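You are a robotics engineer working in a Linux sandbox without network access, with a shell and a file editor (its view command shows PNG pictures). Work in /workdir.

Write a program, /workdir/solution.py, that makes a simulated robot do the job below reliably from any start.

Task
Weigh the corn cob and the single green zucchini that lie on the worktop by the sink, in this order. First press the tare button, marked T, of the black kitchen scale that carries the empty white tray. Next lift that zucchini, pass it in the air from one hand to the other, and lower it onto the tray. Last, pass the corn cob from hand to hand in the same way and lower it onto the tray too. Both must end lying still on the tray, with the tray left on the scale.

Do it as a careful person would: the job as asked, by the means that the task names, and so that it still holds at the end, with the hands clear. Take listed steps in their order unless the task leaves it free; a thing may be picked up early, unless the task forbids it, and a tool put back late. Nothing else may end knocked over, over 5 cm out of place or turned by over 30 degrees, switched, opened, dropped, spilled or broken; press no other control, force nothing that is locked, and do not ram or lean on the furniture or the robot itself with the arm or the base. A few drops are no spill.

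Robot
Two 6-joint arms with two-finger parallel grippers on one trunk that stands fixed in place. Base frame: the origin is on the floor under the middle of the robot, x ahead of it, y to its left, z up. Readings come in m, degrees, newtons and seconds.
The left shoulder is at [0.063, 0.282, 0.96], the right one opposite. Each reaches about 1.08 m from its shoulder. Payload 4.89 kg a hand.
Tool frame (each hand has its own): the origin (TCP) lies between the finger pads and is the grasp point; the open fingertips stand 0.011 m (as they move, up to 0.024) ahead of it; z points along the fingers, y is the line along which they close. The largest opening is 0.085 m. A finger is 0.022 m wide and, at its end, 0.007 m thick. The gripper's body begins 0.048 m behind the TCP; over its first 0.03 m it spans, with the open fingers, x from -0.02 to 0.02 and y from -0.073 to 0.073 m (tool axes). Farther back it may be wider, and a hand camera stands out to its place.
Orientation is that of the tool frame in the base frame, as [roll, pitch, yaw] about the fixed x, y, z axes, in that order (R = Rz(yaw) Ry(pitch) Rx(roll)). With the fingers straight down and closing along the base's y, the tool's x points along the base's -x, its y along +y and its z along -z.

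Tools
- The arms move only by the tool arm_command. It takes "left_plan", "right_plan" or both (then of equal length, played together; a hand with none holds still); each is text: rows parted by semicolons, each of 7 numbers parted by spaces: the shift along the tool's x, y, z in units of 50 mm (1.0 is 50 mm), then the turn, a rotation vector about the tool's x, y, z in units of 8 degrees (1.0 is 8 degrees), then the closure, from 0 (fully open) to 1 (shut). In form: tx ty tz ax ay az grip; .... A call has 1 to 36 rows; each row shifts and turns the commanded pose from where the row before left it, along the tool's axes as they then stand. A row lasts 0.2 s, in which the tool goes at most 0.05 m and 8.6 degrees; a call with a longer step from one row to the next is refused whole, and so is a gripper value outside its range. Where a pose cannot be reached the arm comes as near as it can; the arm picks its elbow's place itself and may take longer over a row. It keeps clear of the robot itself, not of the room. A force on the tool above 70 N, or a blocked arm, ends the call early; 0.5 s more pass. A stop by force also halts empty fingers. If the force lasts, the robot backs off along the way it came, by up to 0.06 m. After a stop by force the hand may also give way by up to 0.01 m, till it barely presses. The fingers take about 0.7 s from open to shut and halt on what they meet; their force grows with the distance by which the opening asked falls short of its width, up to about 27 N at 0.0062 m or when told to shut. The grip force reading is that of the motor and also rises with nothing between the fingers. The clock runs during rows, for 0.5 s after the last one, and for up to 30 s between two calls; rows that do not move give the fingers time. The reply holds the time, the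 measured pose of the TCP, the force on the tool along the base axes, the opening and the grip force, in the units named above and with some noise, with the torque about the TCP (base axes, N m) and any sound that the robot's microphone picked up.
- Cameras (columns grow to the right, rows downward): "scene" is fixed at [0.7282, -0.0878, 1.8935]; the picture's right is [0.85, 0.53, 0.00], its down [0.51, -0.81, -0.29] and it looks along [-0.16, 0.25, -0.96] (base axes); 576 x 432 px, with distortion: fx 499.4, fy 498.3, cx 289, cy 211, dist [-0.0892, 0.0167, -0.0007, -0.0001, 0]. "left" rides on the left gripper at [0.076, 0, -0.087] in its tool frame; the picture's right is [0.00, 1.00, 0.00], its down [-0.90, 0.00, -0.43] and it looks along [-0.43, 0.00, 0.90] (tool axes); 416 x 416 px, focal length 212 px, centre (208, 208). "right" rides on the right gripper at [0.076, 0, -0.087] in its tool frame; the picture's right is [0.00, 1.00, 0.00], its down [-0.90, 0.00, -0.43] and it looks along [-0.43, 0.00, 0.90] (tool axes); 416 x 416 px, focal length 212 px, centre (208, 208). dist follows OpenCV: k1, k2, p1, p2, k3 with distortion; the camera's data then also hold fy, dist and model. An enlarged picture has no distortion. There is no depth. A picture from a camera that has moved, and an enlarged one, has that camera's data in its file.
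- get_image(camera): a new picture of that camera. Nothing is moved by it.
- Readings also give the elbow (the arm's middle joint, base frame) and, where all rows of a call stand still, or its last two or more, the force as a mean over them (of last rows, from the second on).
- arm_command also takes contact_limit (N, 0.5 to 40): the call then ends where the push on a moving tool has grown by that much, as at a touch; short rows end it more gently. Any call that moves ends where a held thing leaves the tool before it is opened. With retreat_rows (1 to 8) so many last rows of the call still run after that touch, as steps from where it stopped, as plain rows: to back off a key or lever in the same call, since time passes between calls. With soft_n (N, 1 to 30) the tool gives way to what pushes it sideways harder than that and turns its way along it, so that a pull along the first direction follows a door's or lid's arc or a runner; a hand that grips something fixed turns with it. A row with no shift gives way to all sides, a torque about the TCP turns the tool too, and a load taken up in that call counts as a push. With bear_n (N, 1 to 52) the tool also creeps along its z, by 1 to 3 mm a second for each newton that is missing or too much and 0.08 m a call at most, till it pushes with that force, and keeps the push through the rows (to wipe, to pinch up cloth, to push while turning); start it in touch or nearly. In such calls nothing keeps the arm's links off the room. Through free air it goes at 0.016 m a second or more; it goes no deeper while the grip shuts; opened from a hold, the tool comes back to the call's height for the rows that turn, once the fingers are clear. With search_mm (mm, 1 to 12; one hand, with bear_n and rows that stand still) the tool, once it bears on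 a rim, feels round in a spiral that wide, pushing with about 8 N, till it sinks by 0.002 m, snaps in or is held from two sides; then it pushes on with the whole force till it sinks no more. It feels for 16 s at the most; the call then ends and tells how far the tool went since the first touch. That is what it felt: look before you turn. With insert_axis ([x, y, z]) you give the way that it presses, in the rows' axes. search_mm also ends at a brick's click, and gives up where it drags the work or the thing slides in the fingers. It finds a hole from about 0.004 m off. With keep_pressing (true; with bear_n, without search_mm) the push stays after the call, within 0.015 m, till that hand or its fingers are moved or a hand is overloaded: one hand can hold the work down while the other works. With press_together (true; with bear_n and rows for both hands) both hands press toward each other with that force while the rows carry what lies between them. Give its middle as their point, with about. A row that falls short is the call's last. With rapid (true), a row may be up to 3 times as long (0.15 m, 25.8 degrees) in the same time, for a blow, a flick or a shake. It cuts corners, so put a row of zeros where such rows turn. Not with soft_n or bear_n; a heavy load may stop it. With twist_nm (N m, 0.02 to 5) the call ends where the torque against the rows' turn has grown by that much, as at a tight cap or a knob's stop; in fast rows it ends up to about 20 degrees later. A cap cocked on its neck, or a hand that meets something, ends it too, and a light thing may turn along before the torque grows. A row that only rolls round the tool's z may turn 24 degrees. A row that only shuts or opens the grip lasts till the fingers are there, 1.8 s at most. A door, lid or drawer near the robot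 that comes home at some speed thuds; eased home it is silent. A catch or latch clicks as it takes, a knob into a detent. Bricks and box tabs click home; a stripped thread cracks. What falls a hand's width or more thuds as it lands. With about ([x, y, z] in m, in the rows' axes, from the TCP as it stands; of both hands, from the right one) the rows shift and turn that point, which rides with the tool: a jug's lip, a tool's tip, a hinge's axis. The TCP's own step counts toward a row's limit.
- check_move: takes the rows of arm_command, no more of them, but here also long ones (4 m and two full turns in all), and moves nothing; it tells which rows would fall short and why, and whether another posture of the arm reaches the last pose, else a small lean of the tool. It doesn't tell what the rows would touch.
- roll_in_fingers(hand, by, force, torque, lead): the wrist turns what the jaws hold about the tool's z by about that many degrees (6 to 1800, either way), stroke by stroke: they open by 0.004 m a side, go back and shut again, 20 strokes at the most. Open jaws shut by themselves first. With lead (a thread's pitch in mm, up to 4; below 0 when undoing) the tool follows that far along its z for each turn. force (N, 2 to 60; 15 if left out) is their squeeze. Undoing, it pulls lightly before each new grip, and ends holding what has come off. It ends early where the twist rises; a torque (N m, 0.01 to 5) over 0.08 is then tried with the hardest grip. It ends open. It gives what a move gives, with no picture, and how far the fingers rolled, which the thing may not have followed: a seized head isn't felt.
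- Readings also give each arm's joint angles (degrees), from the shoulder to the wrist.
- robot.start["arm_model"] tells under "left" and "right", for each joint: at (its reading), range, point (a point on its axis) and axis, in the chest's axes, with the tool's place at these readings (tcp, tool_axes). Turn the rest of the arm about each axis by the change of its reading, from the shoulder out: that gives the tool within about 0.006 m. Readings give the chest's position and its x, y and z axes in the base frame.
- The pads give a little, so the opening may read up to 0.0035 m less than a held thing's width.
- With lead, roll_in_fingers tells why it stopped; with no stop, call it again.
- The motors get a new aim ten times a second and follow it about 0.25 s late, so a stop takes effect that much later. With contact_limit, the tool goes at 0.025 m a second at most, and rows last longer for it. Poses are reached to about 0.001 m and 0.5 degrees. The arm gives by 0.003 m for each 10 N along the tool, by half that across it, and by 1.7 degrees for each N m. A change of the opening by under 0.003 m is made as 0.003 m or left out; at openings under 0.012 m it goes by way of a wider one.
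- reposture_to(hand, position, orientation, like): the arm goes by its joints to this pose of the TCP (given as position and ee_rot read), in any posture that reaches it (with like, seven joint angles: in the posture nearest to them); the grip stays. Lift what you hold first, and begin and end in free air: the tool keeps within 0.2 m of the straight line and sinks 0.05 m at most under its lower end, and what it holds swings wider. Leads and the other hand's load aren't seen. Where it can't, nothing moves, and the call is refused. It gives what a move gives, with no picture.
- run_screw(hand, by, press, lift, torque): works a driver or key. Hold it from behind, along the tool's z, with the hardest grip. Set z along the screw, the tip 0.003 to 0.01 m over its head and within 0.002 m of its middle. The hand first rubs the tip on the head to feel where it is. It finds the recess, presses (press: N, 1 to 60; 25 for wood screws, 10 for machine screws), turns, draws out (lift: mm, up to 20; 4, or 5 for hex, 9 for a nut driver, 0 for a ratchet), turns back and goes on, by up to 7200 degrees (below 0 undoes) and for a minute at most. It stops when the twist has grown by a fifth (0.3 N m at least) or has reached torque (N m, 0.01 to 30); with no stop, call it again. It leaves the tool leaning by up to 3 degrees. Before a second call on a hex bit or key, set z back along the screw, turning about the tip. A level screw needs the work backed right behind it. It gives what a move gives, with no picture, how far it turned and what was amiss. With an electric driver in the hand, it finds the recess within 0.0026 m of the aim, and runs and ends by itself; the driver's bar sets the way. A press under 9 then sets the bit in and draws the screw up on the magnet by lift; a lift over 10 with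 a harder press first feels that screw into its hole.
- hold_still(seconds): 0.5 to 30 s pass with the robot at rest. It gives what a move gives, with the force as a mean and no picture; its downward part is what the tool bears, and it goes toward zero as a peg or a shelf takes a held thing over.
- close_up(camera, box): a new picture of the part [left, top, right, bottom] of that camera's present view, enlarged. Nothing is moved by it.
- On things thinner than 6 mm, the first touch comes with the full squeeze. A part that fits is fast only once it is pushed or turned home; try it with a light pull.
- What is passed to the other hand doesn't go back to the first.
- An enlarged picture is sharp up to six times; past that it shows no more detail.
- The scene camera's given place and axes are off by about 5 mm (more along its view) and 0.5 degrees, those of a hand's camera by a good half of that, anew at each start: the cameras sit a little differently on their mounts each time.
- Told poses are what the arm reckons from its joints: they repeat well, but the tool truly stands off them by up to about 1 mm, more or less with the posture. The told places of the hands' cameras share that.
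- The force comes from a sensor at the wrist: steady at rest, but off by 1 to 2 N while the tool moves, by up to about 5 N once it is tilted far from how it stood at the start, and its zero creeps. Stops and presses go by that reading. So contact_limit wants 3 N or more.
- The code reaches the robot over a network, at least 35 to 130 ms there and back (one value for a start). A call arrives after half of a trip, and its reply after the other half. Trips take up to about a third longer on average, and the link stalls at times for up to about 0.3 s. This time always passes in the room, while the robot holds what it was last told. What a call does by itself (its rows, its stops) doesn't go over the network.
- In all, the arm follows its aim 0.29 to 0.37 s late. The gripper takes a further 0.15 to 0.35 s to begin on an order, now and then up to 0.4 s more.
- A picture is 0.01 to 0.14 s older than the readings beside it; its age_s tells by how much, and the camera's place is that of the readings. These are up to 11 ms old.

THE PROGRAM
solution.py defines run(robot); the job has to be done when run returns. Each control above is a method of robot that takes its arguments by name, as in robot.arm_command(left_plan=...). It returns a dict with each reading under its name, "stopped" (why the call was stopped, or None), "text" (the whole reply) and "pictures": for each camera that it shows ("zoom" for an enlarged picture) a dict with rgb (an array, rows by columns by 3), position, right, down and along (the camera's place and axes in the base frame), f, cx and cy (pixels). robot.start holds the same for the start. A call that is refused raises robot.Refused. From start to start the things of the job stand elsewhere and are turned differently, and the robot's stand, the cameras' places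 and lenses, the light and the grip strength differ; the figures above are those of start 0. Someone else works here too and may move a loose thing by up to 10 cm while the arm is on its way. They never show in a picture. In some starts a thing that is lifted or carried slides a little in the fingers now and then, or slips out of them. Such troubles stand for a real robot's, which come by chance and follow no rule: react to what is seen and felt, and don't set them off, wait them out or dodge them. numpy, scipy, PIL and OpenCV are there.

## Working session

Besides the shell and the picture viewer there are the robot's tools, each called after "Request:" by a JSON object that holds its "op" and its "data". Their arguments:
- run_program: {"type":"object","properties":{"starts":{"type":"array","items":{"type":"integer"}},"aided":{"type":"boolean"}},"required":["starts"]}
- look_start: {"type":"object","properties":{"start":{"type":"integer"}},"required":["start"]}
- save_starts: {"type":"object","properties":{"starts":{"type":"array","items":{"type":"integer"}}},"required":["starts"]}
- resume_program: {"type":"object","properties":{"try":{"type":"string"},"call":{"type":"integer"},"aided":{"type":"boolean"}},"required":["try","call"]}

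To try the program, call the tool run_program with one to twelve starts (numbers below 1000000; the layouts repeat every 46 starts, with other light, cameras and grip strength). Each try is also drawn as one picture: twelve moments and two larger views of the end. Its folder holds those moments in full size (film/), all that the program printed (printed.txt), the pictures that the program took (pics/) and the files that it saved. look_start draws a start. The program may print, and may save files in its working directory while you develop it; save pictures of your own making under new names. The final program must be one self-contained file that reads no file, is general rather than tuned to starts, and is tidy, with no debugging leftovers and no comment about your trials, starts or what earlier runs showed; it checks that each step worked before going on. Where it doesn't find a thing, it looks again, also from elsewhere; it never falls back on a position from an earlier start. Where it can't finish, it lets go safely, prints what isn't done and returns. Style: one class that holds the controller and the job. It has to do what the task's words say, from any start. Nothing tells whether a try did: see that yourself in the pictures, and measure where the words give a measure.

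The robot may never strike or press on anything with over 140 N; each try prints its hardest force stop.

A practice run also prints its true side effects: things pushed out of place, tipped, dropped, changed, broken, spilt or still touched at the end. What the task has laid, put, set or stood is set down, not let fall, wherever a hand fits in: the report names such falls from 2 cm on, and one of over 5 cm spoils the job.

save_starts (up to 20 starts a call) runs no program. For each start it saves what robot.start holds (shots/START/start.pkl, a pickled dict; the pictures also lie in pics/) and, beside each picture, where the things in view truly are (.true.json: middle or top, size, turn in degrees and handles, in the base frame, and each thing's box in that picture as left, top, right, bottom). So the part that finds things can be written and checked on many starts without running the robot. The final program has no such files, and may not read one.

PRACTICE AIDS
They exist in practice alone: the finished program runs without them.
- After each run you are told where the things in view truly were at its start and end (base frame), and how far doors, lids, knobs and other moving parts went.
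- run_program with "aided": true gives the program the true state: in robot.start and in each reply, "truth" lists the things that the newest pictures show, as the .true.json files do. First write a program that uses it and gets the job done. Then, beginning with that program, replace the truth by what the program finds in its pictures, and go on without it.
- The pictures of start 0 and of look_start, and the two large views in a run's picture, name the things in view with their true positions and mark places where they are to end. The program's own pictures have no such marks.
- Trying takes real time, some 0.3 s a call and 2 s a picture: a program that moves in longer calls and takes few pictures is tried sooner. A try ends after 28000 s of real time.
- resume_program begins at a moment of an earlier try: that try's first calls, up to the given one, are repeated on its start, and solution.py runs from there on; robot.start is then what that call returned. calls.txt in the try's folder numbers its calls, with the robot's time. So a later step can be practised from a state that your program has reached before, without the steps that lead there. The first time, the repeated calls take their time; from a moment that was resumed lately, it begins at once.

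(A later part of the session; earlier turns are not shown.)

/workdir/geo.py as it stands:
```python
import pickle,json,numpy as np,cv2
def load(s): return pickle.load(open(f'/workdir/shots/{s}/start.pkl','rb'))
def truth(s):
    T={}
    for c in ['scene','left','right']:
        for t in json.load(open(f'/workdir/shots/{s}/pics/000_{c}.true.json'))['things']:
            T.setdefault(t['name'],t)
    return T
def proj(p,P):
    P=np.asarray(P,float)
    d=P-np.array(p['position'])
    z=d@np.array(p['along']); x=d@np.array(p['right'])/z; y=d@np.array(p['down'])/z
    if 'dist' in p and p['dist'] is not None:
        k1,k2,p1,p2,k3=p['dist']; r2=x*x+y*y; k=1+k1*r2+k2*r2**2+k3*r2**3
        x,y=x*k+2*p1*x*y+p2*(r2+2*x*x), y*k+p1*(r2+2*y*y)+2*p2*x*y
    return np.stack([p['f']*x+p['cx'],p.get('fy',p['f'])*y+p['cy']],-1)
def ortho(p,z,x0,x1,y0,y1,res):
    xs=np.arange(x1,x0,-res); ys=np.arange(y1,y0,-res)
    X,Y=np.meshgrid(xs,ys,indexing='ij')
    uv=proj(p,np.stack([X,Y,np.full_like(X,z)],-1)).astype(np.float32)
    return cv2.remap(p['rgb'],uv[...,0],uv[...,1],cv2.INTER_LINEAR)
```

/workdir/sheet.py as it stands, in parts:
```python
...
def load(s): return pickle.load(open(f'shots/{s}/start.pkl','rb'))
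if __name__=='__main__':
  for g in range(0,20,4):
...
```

View /workdir/tmp/ortho.png

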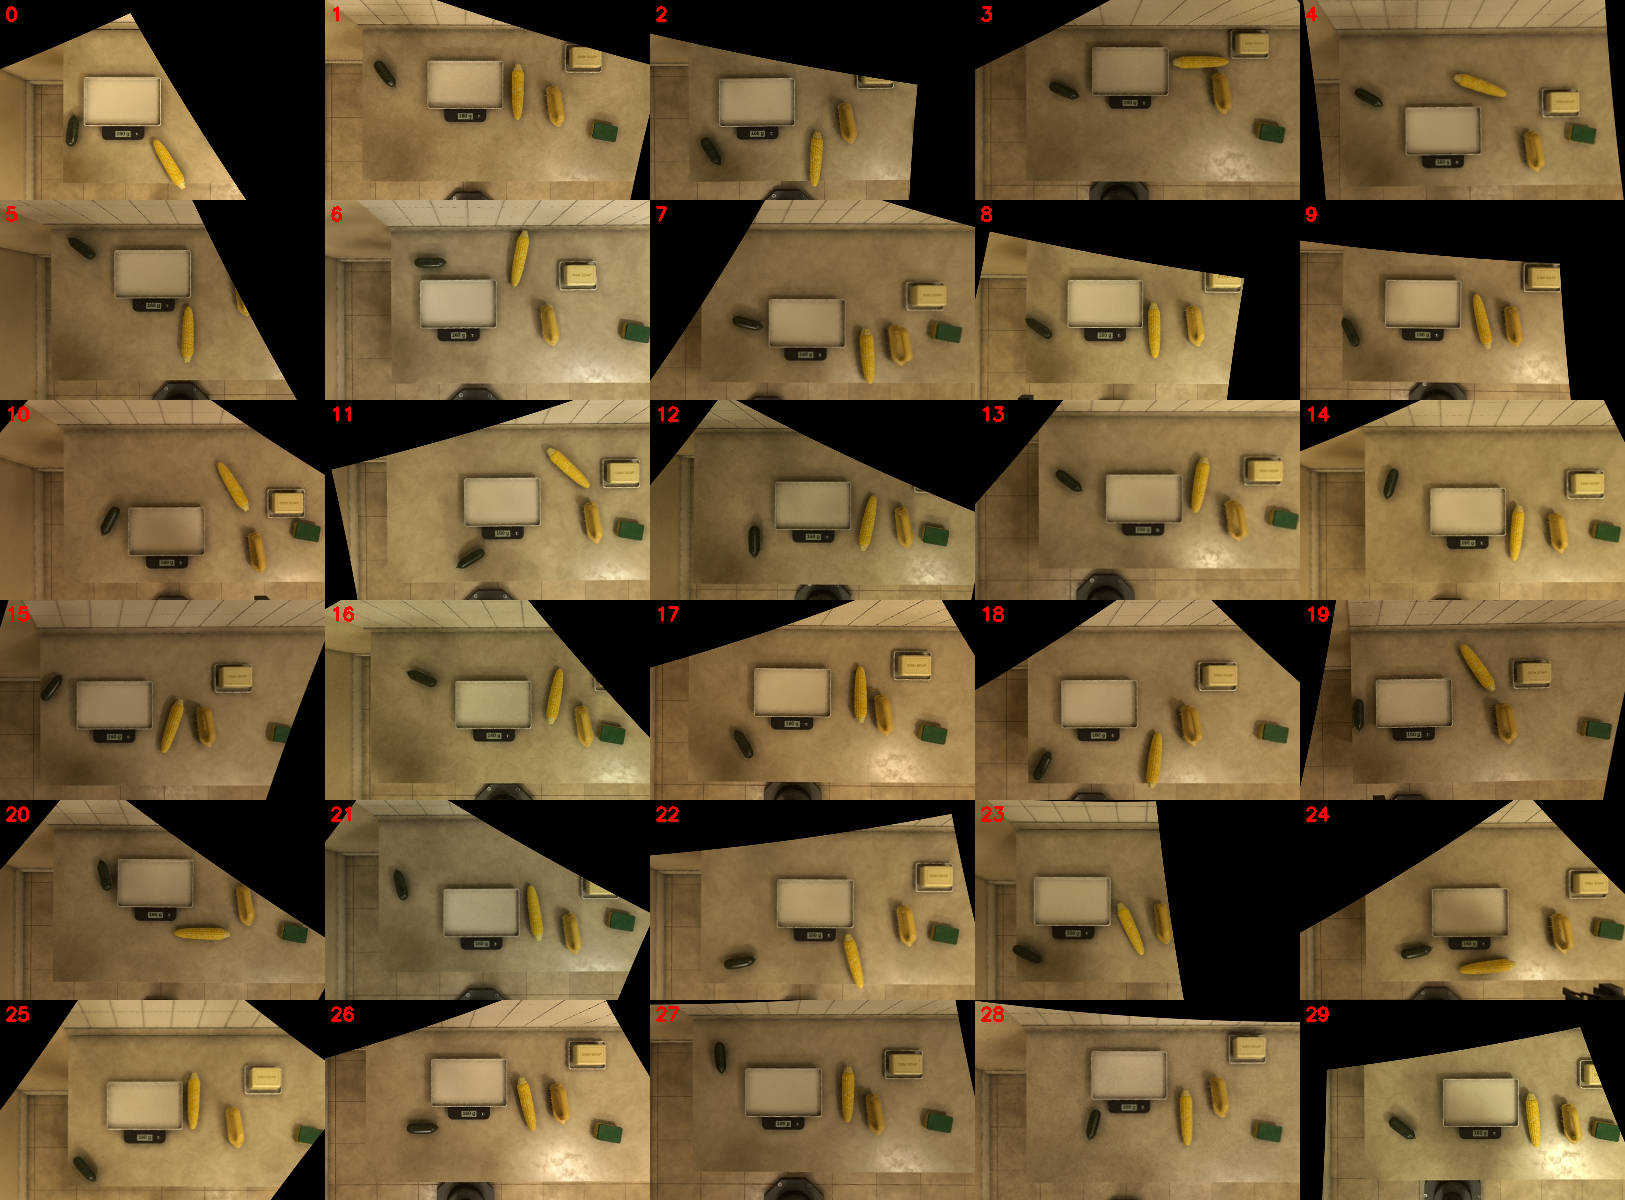

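```bash
cd /workdir; cat > solution.py <<'E'
import numpy as np, os, pickle
from scipy.spatial.transform import Rotation as Rot
def pose(r,h):
    return np.array(r[h+'_position']), Rot.from_euler('xyz',r[h+'_ee_rot'],degrees=True).as_matrix()
def rows(p,R,p1,R1,g,step=0.04,ang=7):
    rv=Rot.from_matrix(R.T@R1).as_rotvec()
    n=int(max(1,np.ceil(np.linalg.norm(p1-p)/step),np.ceil(np.degrees(np.linalg.norm(rv))/ang)))
    out=[];Rc=R
    for i in range(n):
        t=Rc.T@(p1-p)/n/0.05; a=np.degrees(rv)/n/8
        out.append(' '.join('%.5f'%v for v in [*t,*a,g])); Rc=Rc@Rot.from_rotvec(rv/n).as_matrix()
    return ';'.join(out)
def run(robot):
    print(os.getcwd(), os.listdir('.'), os.path.exists('/workdir/geo.py'))
    S=[robot.start]
    T={t['name']:t for t in robot.start['truth']} if isinstance(robot.start['truth'],list) else robot.start['truth']
    print(T)
    def go(h,p1,R1,g,**k):
        p,R=pose(S[-1],h)
        r=robot.arm_command(**{h+'_plan':rows(p,R,np.array(p1),R1,g,k.pop('step',0.04))},**k)
        S.append(r); print('GOAL',h,np.round(p1,4),'\n',r['text'],list(r.keys()),list(r['pictures'].keys())); return r
    D=np.diag([-1.,1,-1])
    b=np.array([0.764,0.05,0.931])
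    r=robot.close_up(camera='scene',box=[320,230,416,330]); print(r['text'],{k:v for k,v in r['pictures']['zoom'].items() if k!='rgb'})
    go('right',b+[0,0,0.12],D,0)
    robot.get_image(camera='right')
    robot.get_image(camera='scene')
    robot.close_up(camera='right',box=[150,120,300,270])
    go('right',b+[0,0,0.05],D,1)
    robot.get_image(camera='right')
    r=go('right',b+[0,0,0.018],D,1,contact_limit=6,step=0.004)
    r=robot.hold_still(seconds=0.5);print(r['text']); S.append(r)
    go('right',b+[0,0,0.12],D,0)
    robot.get_image(camera='right')
    p,R=pose(S[-1],'right')
    print(robot.check_move(right_plan='-6 0 0 0 0 0 0')['text'])
    go('right',[0.6,-0.2,1.15],D,0)
    z=np.array([0.778,0.303,0.933]); Rz=Rot.from_euler('z',-8,degrees=True).as_matrix()@D
    go('left',z+[-0.02,0.003,0.1],Rz,0)
    robot.get_image(camera='left')
    go('left',z+[-0.02,0.003,0.008],Rz,0)
    robot.get_image(camera='left')
    go('left',z+[-0.02,0.003,0.008],Rz,1)
    go('left',z+[-0.02,0.003,0.1],Rz,1)
    r=robot.hold_still(seconds=1);print(r['text']); S.append(r)
    robot.get_image(camera='left')
    go('left',[0.7,0.1,1.1],Rot.from_euler('x',-60,degrees=True).as_matrix()@D,1)
    go('right',[0.7,-0.1,1.1],Rot.from_euler('x',60,degrees=True).as_matrix()@D,0)
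    robot.get_image(camera='left')
    robot.get_image(camera='right')
    robot.get_image(camera='scene')
    pickle.dump(S,open('log.pkl','wb'))
E
```

```text
(no output)
```

Request:
{"op": "run_program", "data": {"starts": [0], "aided": true}}

```text
start 0: the program ran to its end; ended at 27 s after 26 calls; force stops 0; side effects: zucchini is still touched; picture: runs/003_start0/film.png
truly, at the start (base frame, m): kitchen scale tare button middle [0.764, 0.05, 0.929], slid to -0.0 (shut 0.0, open 0.002); zucchini middle [0.778, 0.303, 0.933], turned -8.0 degrees; corn tray middle [0.89, 0.105, 0.937], turned -90.0 degrees; corn cob middle [0.647, -0.078, 0.933], turned 31.0 degrees
truly, at the end (base frame, m): kitchen scale tare button middle [0.764, 0.05, 0.929], slid to -0.0 (shut 0.0, open 0.002); zucchini middle [0.719, 0.092, 1.097], turned 0.0 degrees; corn tray middle [0.89, 0.105, 0.937], turned -90.0 degrees; corn cob middle [0.647, -0.078, 0.933], turned 31.0 degrees; kitchen scale middle [0.85, 0.105, 0.919], turned -90.0 degrees; scrubbing brush middle [0.803, -0.254, 0.952], turned -170.0 degrees
truly, parts that move: kitchen scale tare button slides from 0 (shut) to 2 (open) mm: -0 at the start, -0 to 1.4 on the way, -0 at the end
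 0.0, 0.0], [0.0, 1.0, 0.0], [0.0, 0.0, 1.0]]
GOAL left [0.7 0.1 1.1] 
 time: 24.3
left_position: [0.6989, 0.1002, 1.1011]
left_ee_rot: [-119.9, -0.1, 179.9]
left_wrist_force: [1.7, 3.5, -3.0]
left_ft_torque: [-0.45, 0.12, -0.16]
left_finger_gap: 0.0423
left_grip_force: 25.2
left_joint angles: [-2.2, 22.6, 0.0, 85.8, 104.3, 30.0, -4.6]
left_elbow: [0.223, 0.419, 1.3518]
right_position: [0.5998, -0.1993, 1.1502]
right_ee_rot: [-180.0, -0.2, 179.8]
right_wrist_force: [0.0, 0.3, 0.0]
right_ft_torque: [-0.03, -0.02, -0.02]
right_finger_gap: 0.0849
right_grip_force: 0.0
right_joint angles: [8.9, 10.4, 0.0, 77.5, 87.7, 90.0, 9.2]
right_elbow: [0.1348, -0.401, 1.3779]
left joints allow a turn about the tool's z of: [170.0, -180.0]
chest position: [-0.0002, 0.0, 0.9599]
chest axes: [[1.0, 0.0, 0.0], [0.0, 1.0, 0.0], [0.0, 0.0, 1.0]] ['stopped', 'text', 'time', 'left_position', 'left_ee_rot', 'left_wrist_force', 'left_ft_torque', 'left_finger_gap', 'left_grip_force', 'left_joint angles', 'left_elbow', 'right_position', 'right_ee_rot', 'right_wrist_force', 'right_ft_torque', 'right_finger_gap', 'right_grip_force', 'right_joint angles', 'right_elbow', "left joints allow a turn about the tool's z of", 'chest position', 'chest axes', 'truth', 'pictures'] []
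GOAL right [ 0.7 -0.1  1.1] 
 time: 26.8
left_position: [0.6988, 0.1003, 1.1007]
left_ee_rot: [-119.8, 0.0, 179.9]
left_wrist_force: [2.1, 3.3, -3.0]
left_ft_torque: [-0.43, 0.15, -0.23]
left_finger_gap: 0.0423
left_grip_force: 25.6
left_joint angles: [-2.2, 22.6, 0.0, 86.0, 104.5, 29.9, -4.6]
left_elbow: [0.223, 0.419, 1.3518]
right_position: [0.7004, -0.1001, 1.1004]
right_ee_rot: [120.3, 0.1, -179.9]
right_wrist_force: [0.3, -2.5, -0.4]
right_ft_torque: [0.26, -0.02, -0.04]
right_finger_gap: 0.0849
right_grip_force: 0.1
right_joint angles: [-2.1, 22.7, 0.0, 85.6, 104.7, 30.3, -4.4]
right_elbow: [0.2238, -0.4189, 1.3519]
right joints allow a turn about the tool's z of: [180.0, -170.0]
chest position: [-0.0001, 0.0, 0.9599]
chest axes: [[1.0, 0.0, -0.0001], [0.0, 1.0, 0.0], [0.0001, 0.0, 1.0]] ['stopped', 'text', 'time', 'left_position', 'left_ee_rot', 'left_wrist_force', 'left_ft_torque', 'left_finger_gap', 'left_grip_force', 'left_joint angles', 'left_elbow', 'right_position', 'right_ee_rot', 'right_wrist_force', 'right_ft_torque', 'right_finger_gap', 'right_grip_force', 'right_joint angles', 'right_elbow', "right joints allow a turn about the tool's z of", 'chest position', 'chest axes', 'truth', 'pictures'] []
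```

```bash
cd /workdir/runs/003_start0; ls . pics film; cat calls.txt | cut -c1-150; grep -v -E "^(chest|left_elbow|right_elbow)" printed.txt | cut -c1-260 | awk '/GOAL right/{h="right"} /GOAL left/{h="left"} {if ($0 ~ /^left/ && h=="right") next; if ($0 ~ /^right/ && h=="left") next; print}' | head -130
```

```text
.:
calls.txt
film
film.png
log.pkl
pics
printed.txt
solution.py

film:
00_0s.png
01_3s.png
02_3s.png
03_9s.png
04_16s.png
05_16s.png
06_22s.png
07_22s.png
08_27s.png
09_27s.png
10_27s.png
11_27s.png

pics:
000_left.json
000_left.png
000_right.json
000_right.png
000_scene.json
000_scene.png
001_zoom.json
001_zoom.png
003_right.json
003_right.png
004_scene.json
004_scene.png
005_zoom.json
005_zoom.png
007_right.json
007_right.png
012_right.json
012_right.png
017_left.json
017_left.png
019_left.json
019_left.png
024_left.json
024_left.png
028_left.json
028_left.png
029_right.json
029_right.png
030_scene.json
030_scene.png
1 0.1 s close_up
2 3.0 s arm_command
3 3.0 s get_image
4 3.1 s get_image
5 3.1 s close_up
6 4.9 s arm_command
7 5.0 s get_image
8 7.8 s arm_command
9 8.8 s hold_still
10 10.8 s arm_command
11 10.8 s get_image
12 10.9 s check_move
13 13.2 s arm_command
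14 15.7 s arm_command
15 15.8 s get_image
16 17.1 s arm_command
17 17.1 s get_image
18 18.7 s arm_command
19 20.0 s arm_command
20 21.6 s hold_still
21 21.6 s get_image
22 24.3 s arm_command
23 26.8 s arm_command
24 26.9 s get_image
25 26.9 s get_image
26 27.0 s get_image
/workdir/runs/003_start0 ['.link', 'solution.py', 'printed.txt', 'pics'] True
{'kitchen scale tare button': {'name': 'kitchen scale tare button', 'centre': [0.764, 0.05, 0.929], 'handles': [[0.764, 0.05, 0.931]], 'moves': 'slides', 'axis': [0.0, 0.0, -1.0], 'now': -0.0, 'shut_open': [0.0, 0.002]}, 'zucchini': {'name': 'zucchini', 'centr
4.28 times; it has an f, cx and cy of its own {'position': array([ 0.7282, -0.0878,  1.8935]), 'right': array([0.8461, 0.533 , 0.    ]), 'down': array([ 0.5099, -0.8095, -0.291 ]), 'along': array([-0.1551,  0.2462, -0.9567]), 'f': 2138.4, 'cx': -53.5, 'cy': -8
GOAL right [0.764 0.05  1.051] 
 time: 3.0
right_position: [0.7644, 0.0504, 1.0499]
right_ee_rot: [-179.9, 0.0, -179.9]
right_wrist_force: [-0.1, -0.4, -0.4]
right_ft_torque: [0.06, -0.03, 0.0]
right_finger_gap: 0.0851
right_grip_force: 0.2
right_joint angles: [24.6, 57.3, 0.0, 17.5, 74.8, 90.0, 24.6]
right joints allow a turn about the tool's z of: [150.0, -200.0]
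GOAL right [0.764 0.05  0.981] 
 time: 4.9
right_position: [0.7637, 0.0492, 0.9814]
right_ee_rot: [-180.0, -0.1, -179.9]
right_wrist_force: [-0.2, 0.0, 0.3]
right_ft_torque: [0.0, -0.04, 0.0]
right_finger_gap: 0.0
right_grip_force: 19.5
right_joint angles: [24.6, 54.0, 0.0, 34.0, 87.9, 90.0, 24.5]
right joints allow a turn about the tool's z of: [150.0, -200.0]
GOAL right [0.764 0.05  0.949] 
 time: 7.8
right_position: [0.7638, 0.0503, 0.9532]
right_ee_rot: [179.9, 0.0, 180.0]
right_wrist_force: [0.0, 0.2, 2.1]
right_ft_torque: [-0.02, 0.03, -0.01]
right_finger_gap: 0.0
right_grip_force: 17.0
right_joint angles: [24.6, 54.0, 0.0, 38.1, 92.2, 90.0, 24.6]
right joints allow a turn about the tool's z of: [150.0, -200.0]
heard: click
stopped in row 9 (right hand): the force on the tool changed by as much as was asked; the commanded pose now lies on the row's line, as far along as the tool got ['stopped', 'text', 'time', 'left_position', 'left_ee_rot', 'left_wrist_force', 'left_ft_torque', 
time: 8.8
right_position: [0.7638, 0.0503, 0.9532]
right_ee_rot: [-180.0, 0.0, -179.9]
right_wrist_force: [0.5, 0.3, 2.5]
right_mean force: [0.25, 0.32, 2.44]
right_ft_torque: [-0.01, 0.02, 0.01]
right_finger_gap: 0.0
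right_grip_force: 16.5
right_joint angles: [24.6, 54.0, 0.0, 38.1, 92.2, 90.0, 24.6]
GOAL right [0.764 0.05  1.051] 
 time: 10.8
right_position: [0.7637, 0.0497, 1.0504]
right_ee_rot: [179.9, 0.2, 179.8]
right_wrist_force: [-0.4, 0.2, 0.3]
right_ft_torque: [-0.01, -0.06, -0.01]
right_finger_gap: 0.0849
right_grip_force: 0.1
right_joint angles: [24.6, 56.6, 0.0, 18.9, 75.7, 90.0, 24.9]
right joints allow a turn about the tool's z of: [150.0, -200.0]
right hand would fall short: row 1 (row 1: joint 3 at its end (1 is at the shoulder); short by 0.286 m and 0.0 degrees; no clear posture reaches the last pose from here)
GOAL right [ 0.6  -0.2   1.15] 
 time: 13.2
right_position: [0.5999, -0.1994, 1.1507]
right_ee_rot: [179.9, -0.1, 179.7]
right_wrist_force: [-0.2, 0.1, 0.1]
right_ft_torque: [-0.02, -0.02, -0.01]
right_finger_gap: 0.0849
right_grip_force: 0.0
right_joint angles: [8.9, 10.3, 0.0, 77.5, 87.8, 89.9, 9.1]
right joints allow a turn about the tool's z of: [160.0, -180.0]
GOAL left [0.758 0.306 1.033] 
 time: 15.7
left_position: [0.7585, 0.3063, 1.033]
left_ee_rot: [-180.0, -0.2, 171.9]
left_wrist_force: [0.3, 0.0, 0.0]
left_ft_torque: [0.0, 0.04, 0.01]
left_finger_gap: 0.0851
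left_grip_force: 0.1
left_joint angles: [-1.7, 29.3, 0.0, 68.9, 98.0, 90.1, -9.8]
left joints allow a turn about the tool's z of: [160.0, -180.0]
GOAL left [0.758 0.306 0.941] 
 time: 17.1
left_position: [0.7579, 0.3057, 0.9409]
left_ee_rot: [179.9, -0.1, 171.9]
left_wrist_force: [0.3, 0.1, 0.0]
left_ft_torque: [-0.02, 0.04, 0.03]
left_finger_gap: 0.0851
left_grip_force: 0.0
left_joint angles: [-1.6, 32.3, 0.0, 78.0, 110.2, 90.1, -9.7]
left joints allow a turn about the tool's z of: [160.0, -180.0]
GOAL left [0.758 0.306 0.941] 
 time: 18.7
left_position: [0.758, 0.3059, 0.9413]
left_ee_rot: [-179.8, 0.3, 172.2]
left_wrist_force: [-0.2, 0.3, 0.2]
left_ft_torque: [0.02, -0.04, 0.03]
left_finger_gap: 0.0423
left_grip_force: 25.9
left_joint angles: [-1.7, 32.1, 0.0, 78.4, 110.7, 89.8, -9.5]
left joints allow a turn about the tool's z of: [160.0, -180.0]
GOAL left [0.758 0.306 1.033] 
 time: 20.0
left_position: [0.7583, 0.3062, 1.0327]
left_ee_rot: [179.8, 0.0, 172.2]
left_wrist_force: [0.1, 0.3, -2.2]
left_ft_torque: [-0.03, 0.04, 0.01]
left_finger_gap: 0.0423
left_grip_force: 26.2
left_joint angles: [-1.6, 29.1, 0.0, 69.2, 98.3, 90.2, -9.4]
left joints allow a turn about the tool's z of: [160.0, -180.0]
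time: 21.6
left_position: [0.7582, 0.3063, 1.0326]
left_ee_rot: [179.8, 0.0, 172.2]
left_wrist_force: [0.1, 0.3, -2.0]
left_mean force: [0.04, 0.13, -2.0]
left_ft_torque: [-0.03, 0.04, 0.0]
left_finger_gap: 0.0423
left_grip_force: 25.9
left_joint angles: [-1.6, 29.1, 0.0, 69.2, 98.3, 90.2, -9.4]
GOAL left [0.7 0.1 1.1] 
 time: 24.3
left_position: [0.6989, 0.1002, 1.1011]
left_ee_rot: [-119.9, -0.1, 179.9]
left_wrist_force: [1.7, 3.5, -3.0]
left_ft_torque: [-0.45, 0.12, -0.16]
left_finger_gap: 0.0423
left_grip_force: 25.2
left_joint angles: [-2.2, 22.6, 0.0, 85.8, 104.3, 30.0, -4.6]
left joints allow a turn about the tool's z of: [170.0, -180.0]
GOAL right [ 0.7 -0.1  1.1] 
 time: 26.8
right_position: [0.7004, -0.1001, 1.1004]
right_ee_rot: [120.3, 0.1, -179.9]
right_wrist_force: [0.3, -2.5, -0.4]
right_ft_torque: [0.26, -0.02, -0.04]
```

View /workdir/runs/003_start0/film.png

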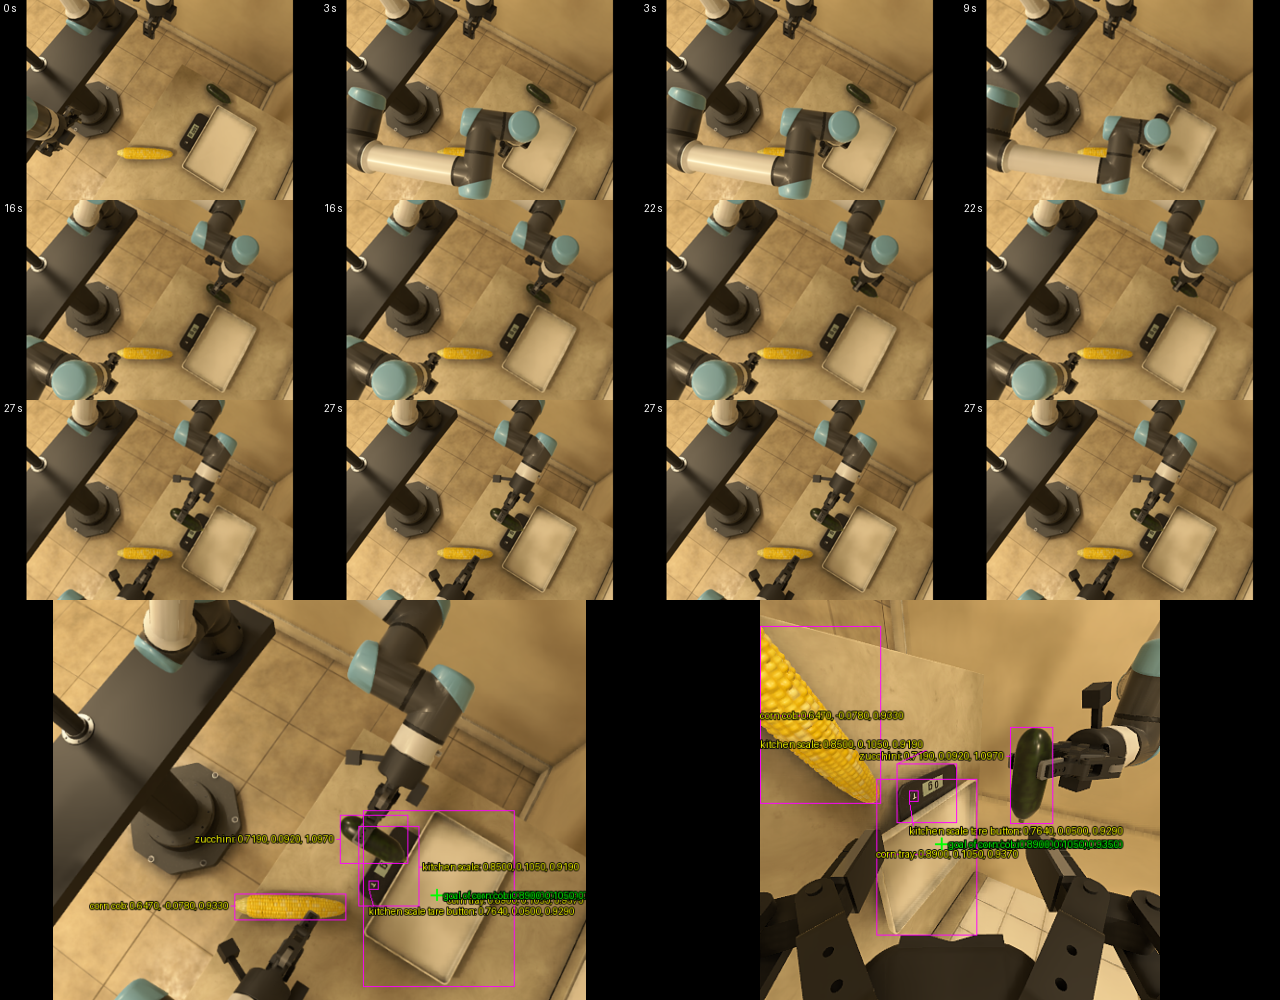

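```bash
cd /workdir; cat > mont.py <<'E'
import sys,cv2,numpy as np
def mont(files,out,cols=4,w=416):
    ims=[]
    for f in files:
        im=cv2.imread(f) if isinstance(f,str) else f
        s=w/max(im.shape[:2]); im=cv2.resize(im,None,fx=s,fy=s,interpolation=cv2.INTER_AREA if s<1 else cv2.INTER_CUBIC)
        c=np.zeros((w,w,3),np.uint8); c[:im.shape[0],:im.shape[1]]=im[:w,:w]
        if isinstance(f,str): cv2.putText(c,'/'.join(f.split('/')[-3::2])[:-4],(3,14),0,0.45,(0,0,255),1)
        ims.append(c)
    while len(ims)%cols: ims.append(np.zeros((w,w,3),np.uint8))
    cv2.imwrite(out,np.vstack([np.hstack(ims[i:i+cols]) for i in range(0,len(ims),cols)]))
if __name__=='__main__':
    mont(sys.argv[4:],sys.argv[1],int(sys.argv[2]),int(sys.argv[3]))
E
cd runs/003_start0/pics; python3 /workdir/mont.py /workdir/tmp/m.png 4 416 001_zoom.png 003_right.png 005_zoom.png 007_right.png 012_right.png 017_left.png 019_left.png 024_left.png 028_left.png 029_right.png 030_scene.png; cat 001_zoom.json 005_zoom.json; python3 -c "
import cv2; print(cv2.imread('001_zoom.png').shape, cv2.imread('005_zoom.png').shape)"; tail -c 300 ../printed.txt | head -3; grep -n "stopped in" ../printed.txt | cut -c1-200
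```

```text
{"position": [0.7282, -0.0878, 1.8935], "right": [0.8461, 0.533, 0.0], "down": [0.5099, -0.8095, -0.291], "along": [-0.1551, 0.2462, -0.9567], "f": 2138.4, "cx": -53.5, "cy": -81.8, "age_s": 0.089}{"position": [0.6872, 0.0497, 1.1362], "right": [-0.0002, 1.0, 0.0012], "down": [0.9028, -0.0004, 0.4299], "along": [0.4299, 0.0011, -0.9028], "f": 589.3, "cx": 160.9, "cy": 244.1, "age_s": 0.046}(435, 576, 3) (416, 416, 3)
orce', 'left_joint angles', 'left_elbow', 'right_position', 'right_ee_rot', 'right_wrist_force', 'right_ft_torque', 'right_finger_gap', 'right_grip_force', 'right_joint angles', 'right_elbow', "right joints allow a turn about the tool's z of", 'chest position', 'chest axes', 'truth', 'pictures'] []
68:stopped in row 9 (right hand): the force on the tool changed by as much as was asked; the commanded pose now lies on the row's line, as far along as the tool got ['stopped', 'text', 'time', 'left_p
```

View /workdir/tmp/m.png

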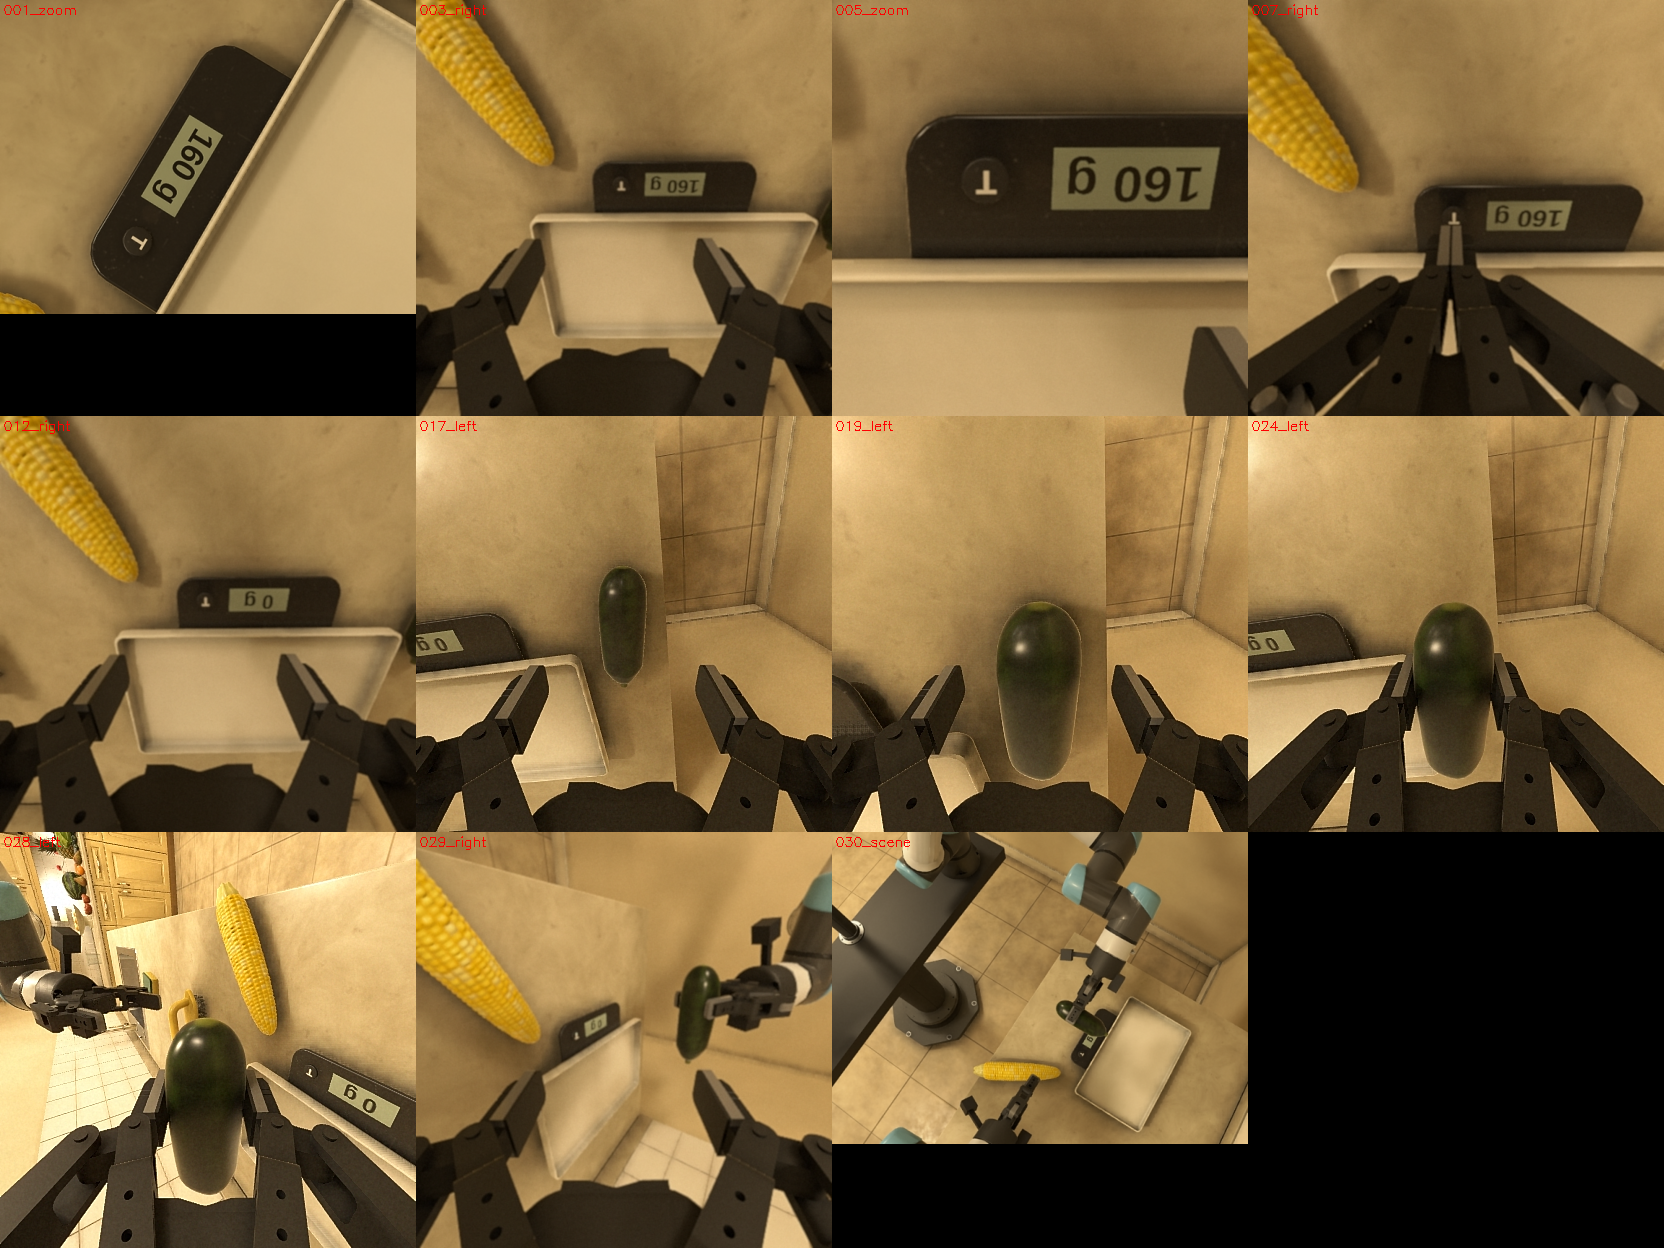

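```bash
cd /workdir; cat > solution.py <<'E'
import numpy as np, os, pickle, sys
sys.path.insert(0,'/workdir')
from geo import proj
from scipy.spatial.transform import Rotation as Rot
def pose(r,h):
    return np.array(r[h+'_position']), Rot.from_euler('xyz',r[h+'_ee_rot'],degrees=True).as_matrix()
def rows(p,R,p1,R1,g,step=0.04,ang=7):
    rv=Rot.from_matrix(R.T@R1).as_rotvec()
    n=int(max(1,np.ceil(np.linalg.norm(p1-p)/step),np.ceil(np.degrees(np.linalg.norm(rv))/ang)))
    out=[];Rc=R
    for i in range(n):
        t=Rc.T@(p1-p)/n/0.05; a=np.degrees(rv)/n/8
        out.append(' '.join('%.5f'%v for v in [*t,*a,g])); Rc=Rc@Rot.from_rotvec(rv/n).as_matrix()
    return ';'.join(out)
def run(robot):
    S=[robot.start]; Z={}
    sc=robot.start['pictures']['scene']
    def go(h,p1,R1,g,**k):
        p,R=pose(S[-1],h)
        r=robot.arm_command(**{h+'_plan':rows(p,R,np.array(p1),R1,g,k.pop('step',0.04))},**k)
        S.append(r); print('GOAL',h,np.round(p1,4),r[h+'_position'],r[h+'_ee_rot'],r[h+'_joint angles'],r[h+'_finger_gap'],r['stopped']); return r
    def zoom(name,P,half):
        u,v=proj(sc,P); r=robot.close_up(camera='scene',box=[int(u-half*1.33),int(v-half),int(u+half*1.33),int(v+half)]); Z[name]=(r['pictures']['zoom'],S[-1],r['truth'])
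    T={t['name']:t for t in robot.start['truth']}
    zoom('zuc',T['zucchini']['centre'],40); zoom('corn',T['corn cob']['centre'],60); zoom('tray',T['corn tray']['centre'],90)
    zoom('scale',np.array(T['corn tray']['centre'])-[0.12,0,0],45)
    D=np.diag([-1.,1,-1])
    c=np.array(sc['position']); P=np.array([c[0]+0.05,c[1],1.15])
    F=Rot.from_euler('y',-90,degrees=True).as_matrix()@D
    go('left',P,F,0); zoom('open',P-[0.1,0,0],75)
    for g in (0.25,0.5,1):
        go('left',P,F,g); go('left',P,F,g); zoom('g%.2f'%g,P-[0.1,0,0],75)
    F2=F@Rot.from_euler('z',90,degrees=True).as_matrix()
    go('left',P,F2,0.5); zoom('side',P-[0.1,0,0],75); zoom('arm',P-[0.2,-0.1,0],180)
    pickle.dump((S,Z),open('log.pkl','wb'))
E
```

```text
(no output)
```

Request:
{"op": "run_program", "data": {"starts": [6], "aided": true}}

```text
start 6: the program ran to its end; ended at 15 s after 18 calls; force stops 0; side effects: none; picture: runs/004_start6/film.png
truly, at the start (base frame, m): kitchen scale tare button middle [0.764, 0.021, 0.929], slid to -0.0 (shut 0.0, open 0.002); zucchini middle [1.055, 0.185, 0.933], turned -90.0 degrees; corn tray middle [0.89, 0.076, 0.937], turned -90.0 degrees; corn cob middle [1.068, -0.168, 0.933], turned 169.0 degrees; scrubbing brush middle [0.803, -0.283, 0.952], turned -170.0 degrees; kitchen scale middle [0.85, 0.076, 0.919], turned -90.0 degrees
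truly, at the end (base frame, m): kitchen scale tare button middle [0.764, 0.021, 0.929], slid to -0.0 (shut 0.0, open 0.002); zucchini middle [1.055, 0.185, 0.933], turned -90.0 degrees; corn tray middle [0.89, 0.076, 0.937], turned -90.0 degrees; corn cob middle [1.068, -0.168, 0.933], turned 169.0 degrees; kitchen scale middle [0.85, 0.076, 0.919], turned -90.0 degrees; scrubbing brush middle [0.803, -0.283, 0.952], turned -170.0 degrees
truly, parts that move: kitchen scale tare button slides from 0 (shut) to 2 (open) mm: -0 at the start, -0 to -0 on the way, -0 at the end
GOAL left [0.9713 0.0247 1.15  ] [0.971, 0.0252, 1.1498] [-152.5, 89.5, -152.3] [20.7, 64.5, 0.0, 39.1, 193.0, 110.8, 0.4] 0.0853 None
GOAL left [0.9713 0.0247 1.15  ] [0.9712, 0.0252, 1.1499] [39.0, 89.6, 39.1] [20.6, 64.9, 0.0, 38.5, 193.8, 110.7, -0.4] 0.0643 None
GOAL left [0.9713 0.0247 1.15  ] [0.9713, 0.0244, 1.1498] [39.6, 89.6, 39.3] [20.5, 64.8, 0.0, 38.8, 194.0, 110.1, -0.4] 0.0643 None
GOAL left [0.9713 0.0247 1.15  ] [0.9715, 0.0247, 1.1496] [-122.3, 89.6, -122.2] [20.7, 64.7, 0.0, 38.7, 193.1, 110.8, 0.5] 0.0423 None
GOAL left [0.9713 0.0247 1.15  ] [0.9714, 0.0248, 1.1506] [145.4, 89.8, 145.5] [20.7, 64.7, 0.0, 38.6, 193.1, 110.8, -0.1] 0.0423 None
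GOAL left [0.9713 0.0247 1.15  ] [0.9714, 0.0247, 1.1501] [19.3, 89.7, 18.9] [20.5, 64.8, 0.0, 38.8, 193.9, 110.1, -0.2] 0.0 None
GOAL left [0.9713 0.0247 1.15  ] [0.9716, 0.0246, 1.149] [147.6, 89.7, 147.7] [20.7, 64.8, 0.0, 38.7, 193.2, 110.8, -0.1] 0.0 None
GOAL left [0.9713 0.0247 1.15  ] [0.9713, 0.0247, 1.1511] [89.8, 0.4, 90.1] [20.7, 64.9, 0.0, 38.4, 193.5, 110.8, -89.6] 0.0423 None
```

```bash
cd /workdir; cat > tmp/a.py <<'E'
import sys; sys.path.insert(0,'/workdir')
from geo import *
from scipy.spatial.transform import Rotation as Rot
S,Z=pickle.load(open('runs/004_start6/log.pkl','rb'))
def plane(p,o,a,b,ra,rb,res,grid=0.01):
    A,B=np.meshgrid(np.arange(*ra,res),np.arange(*rb,res))
    uv=proj(p,o+A[...,None]*a+B[...,None]*b).astype(np.float32)
    im=cv2.remap(p['rgb'],uv[...,0],uv[...,1],cv2.INTER_LINEAR)
    im=(255*(im/255.)**0.6).astype(np.uint8)
    ov=im.copy()
    for t in np.arange(np.ceil(ra[0]/grid),ra[1]/grid):
        x=int(round((t*grid-ra[0])/res)); cv2.line(ov,(x,0),(x,9999),(255,0,0) if t%5==0 else (0,0,255),1)
    for t in np.arange(np.ceil(rb[0]/grid),rb[1]/grid):
        x=int(round((t*grid-rb[0])/res)); cv2.line(ov,(0,x),(9999,x),(255,0,0) if t%5==0 else (0,0,255),1)
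    return cv2.addWeighted(im,0.75,ov,0.25,0)
ims=[]
for n in ['open','g0.25','g0.50','g1.00','side']:
    p,r,_=Z[n]; o=np.array(r['left_position']); R=Rot.from_euler('xyz',r['left_ee_rot'],degrees=True).as_matrix()
    ims.append(plane(p,o,R[:,2],R[:,0 if n=='side' else 1],(-0.22,0.05),(-0.1,0.1),0.0005))
p,r,T=Z['zuc']; t={x['name']:x for x in T}
def th(n,key,z,ra,rb,res):
    p,r,T=Z[n]; t={x['name']:x for x in T}[key]; y=np.radians(t['yaw']); o=np.array(t['centre']); o[2]=z
    return plane(p,o,np.array([np.cos(y),np.sin(y),0]),np.array([-np.sin(y),np.cos(y),0]),ra,rb,res)
ims.append(np.vstack([th('zuc','zucchini',0.933,(-0.135,0.135),(-0.05,0.05),0.0005),th('corn','corn cob',0.933,(-0.135,0.135),(-0.05,0.05),0.0005)]))
ims=[i[:400,:540] for i in ims]
cv2.imwrite('tmp/m.png',np.vstack([np.hstack(ims[:3]),np.hstack(ims[3:])])[...,::-1])
a=th('tray','corn tray',0.94,(-0.17,0.17),(-0.17,0.12),0.0005)
b=Z['arm'][0]['rgb']; b=np.pad(b,((0,a.shape[0]-b.shape[0]),(0,0),(0,0)))
cv2.imwrite('tmp/m2.png',np.hstack([a,b])[...,::-1])
E
python3 tmp/a.py
```

```text
(no output)
```

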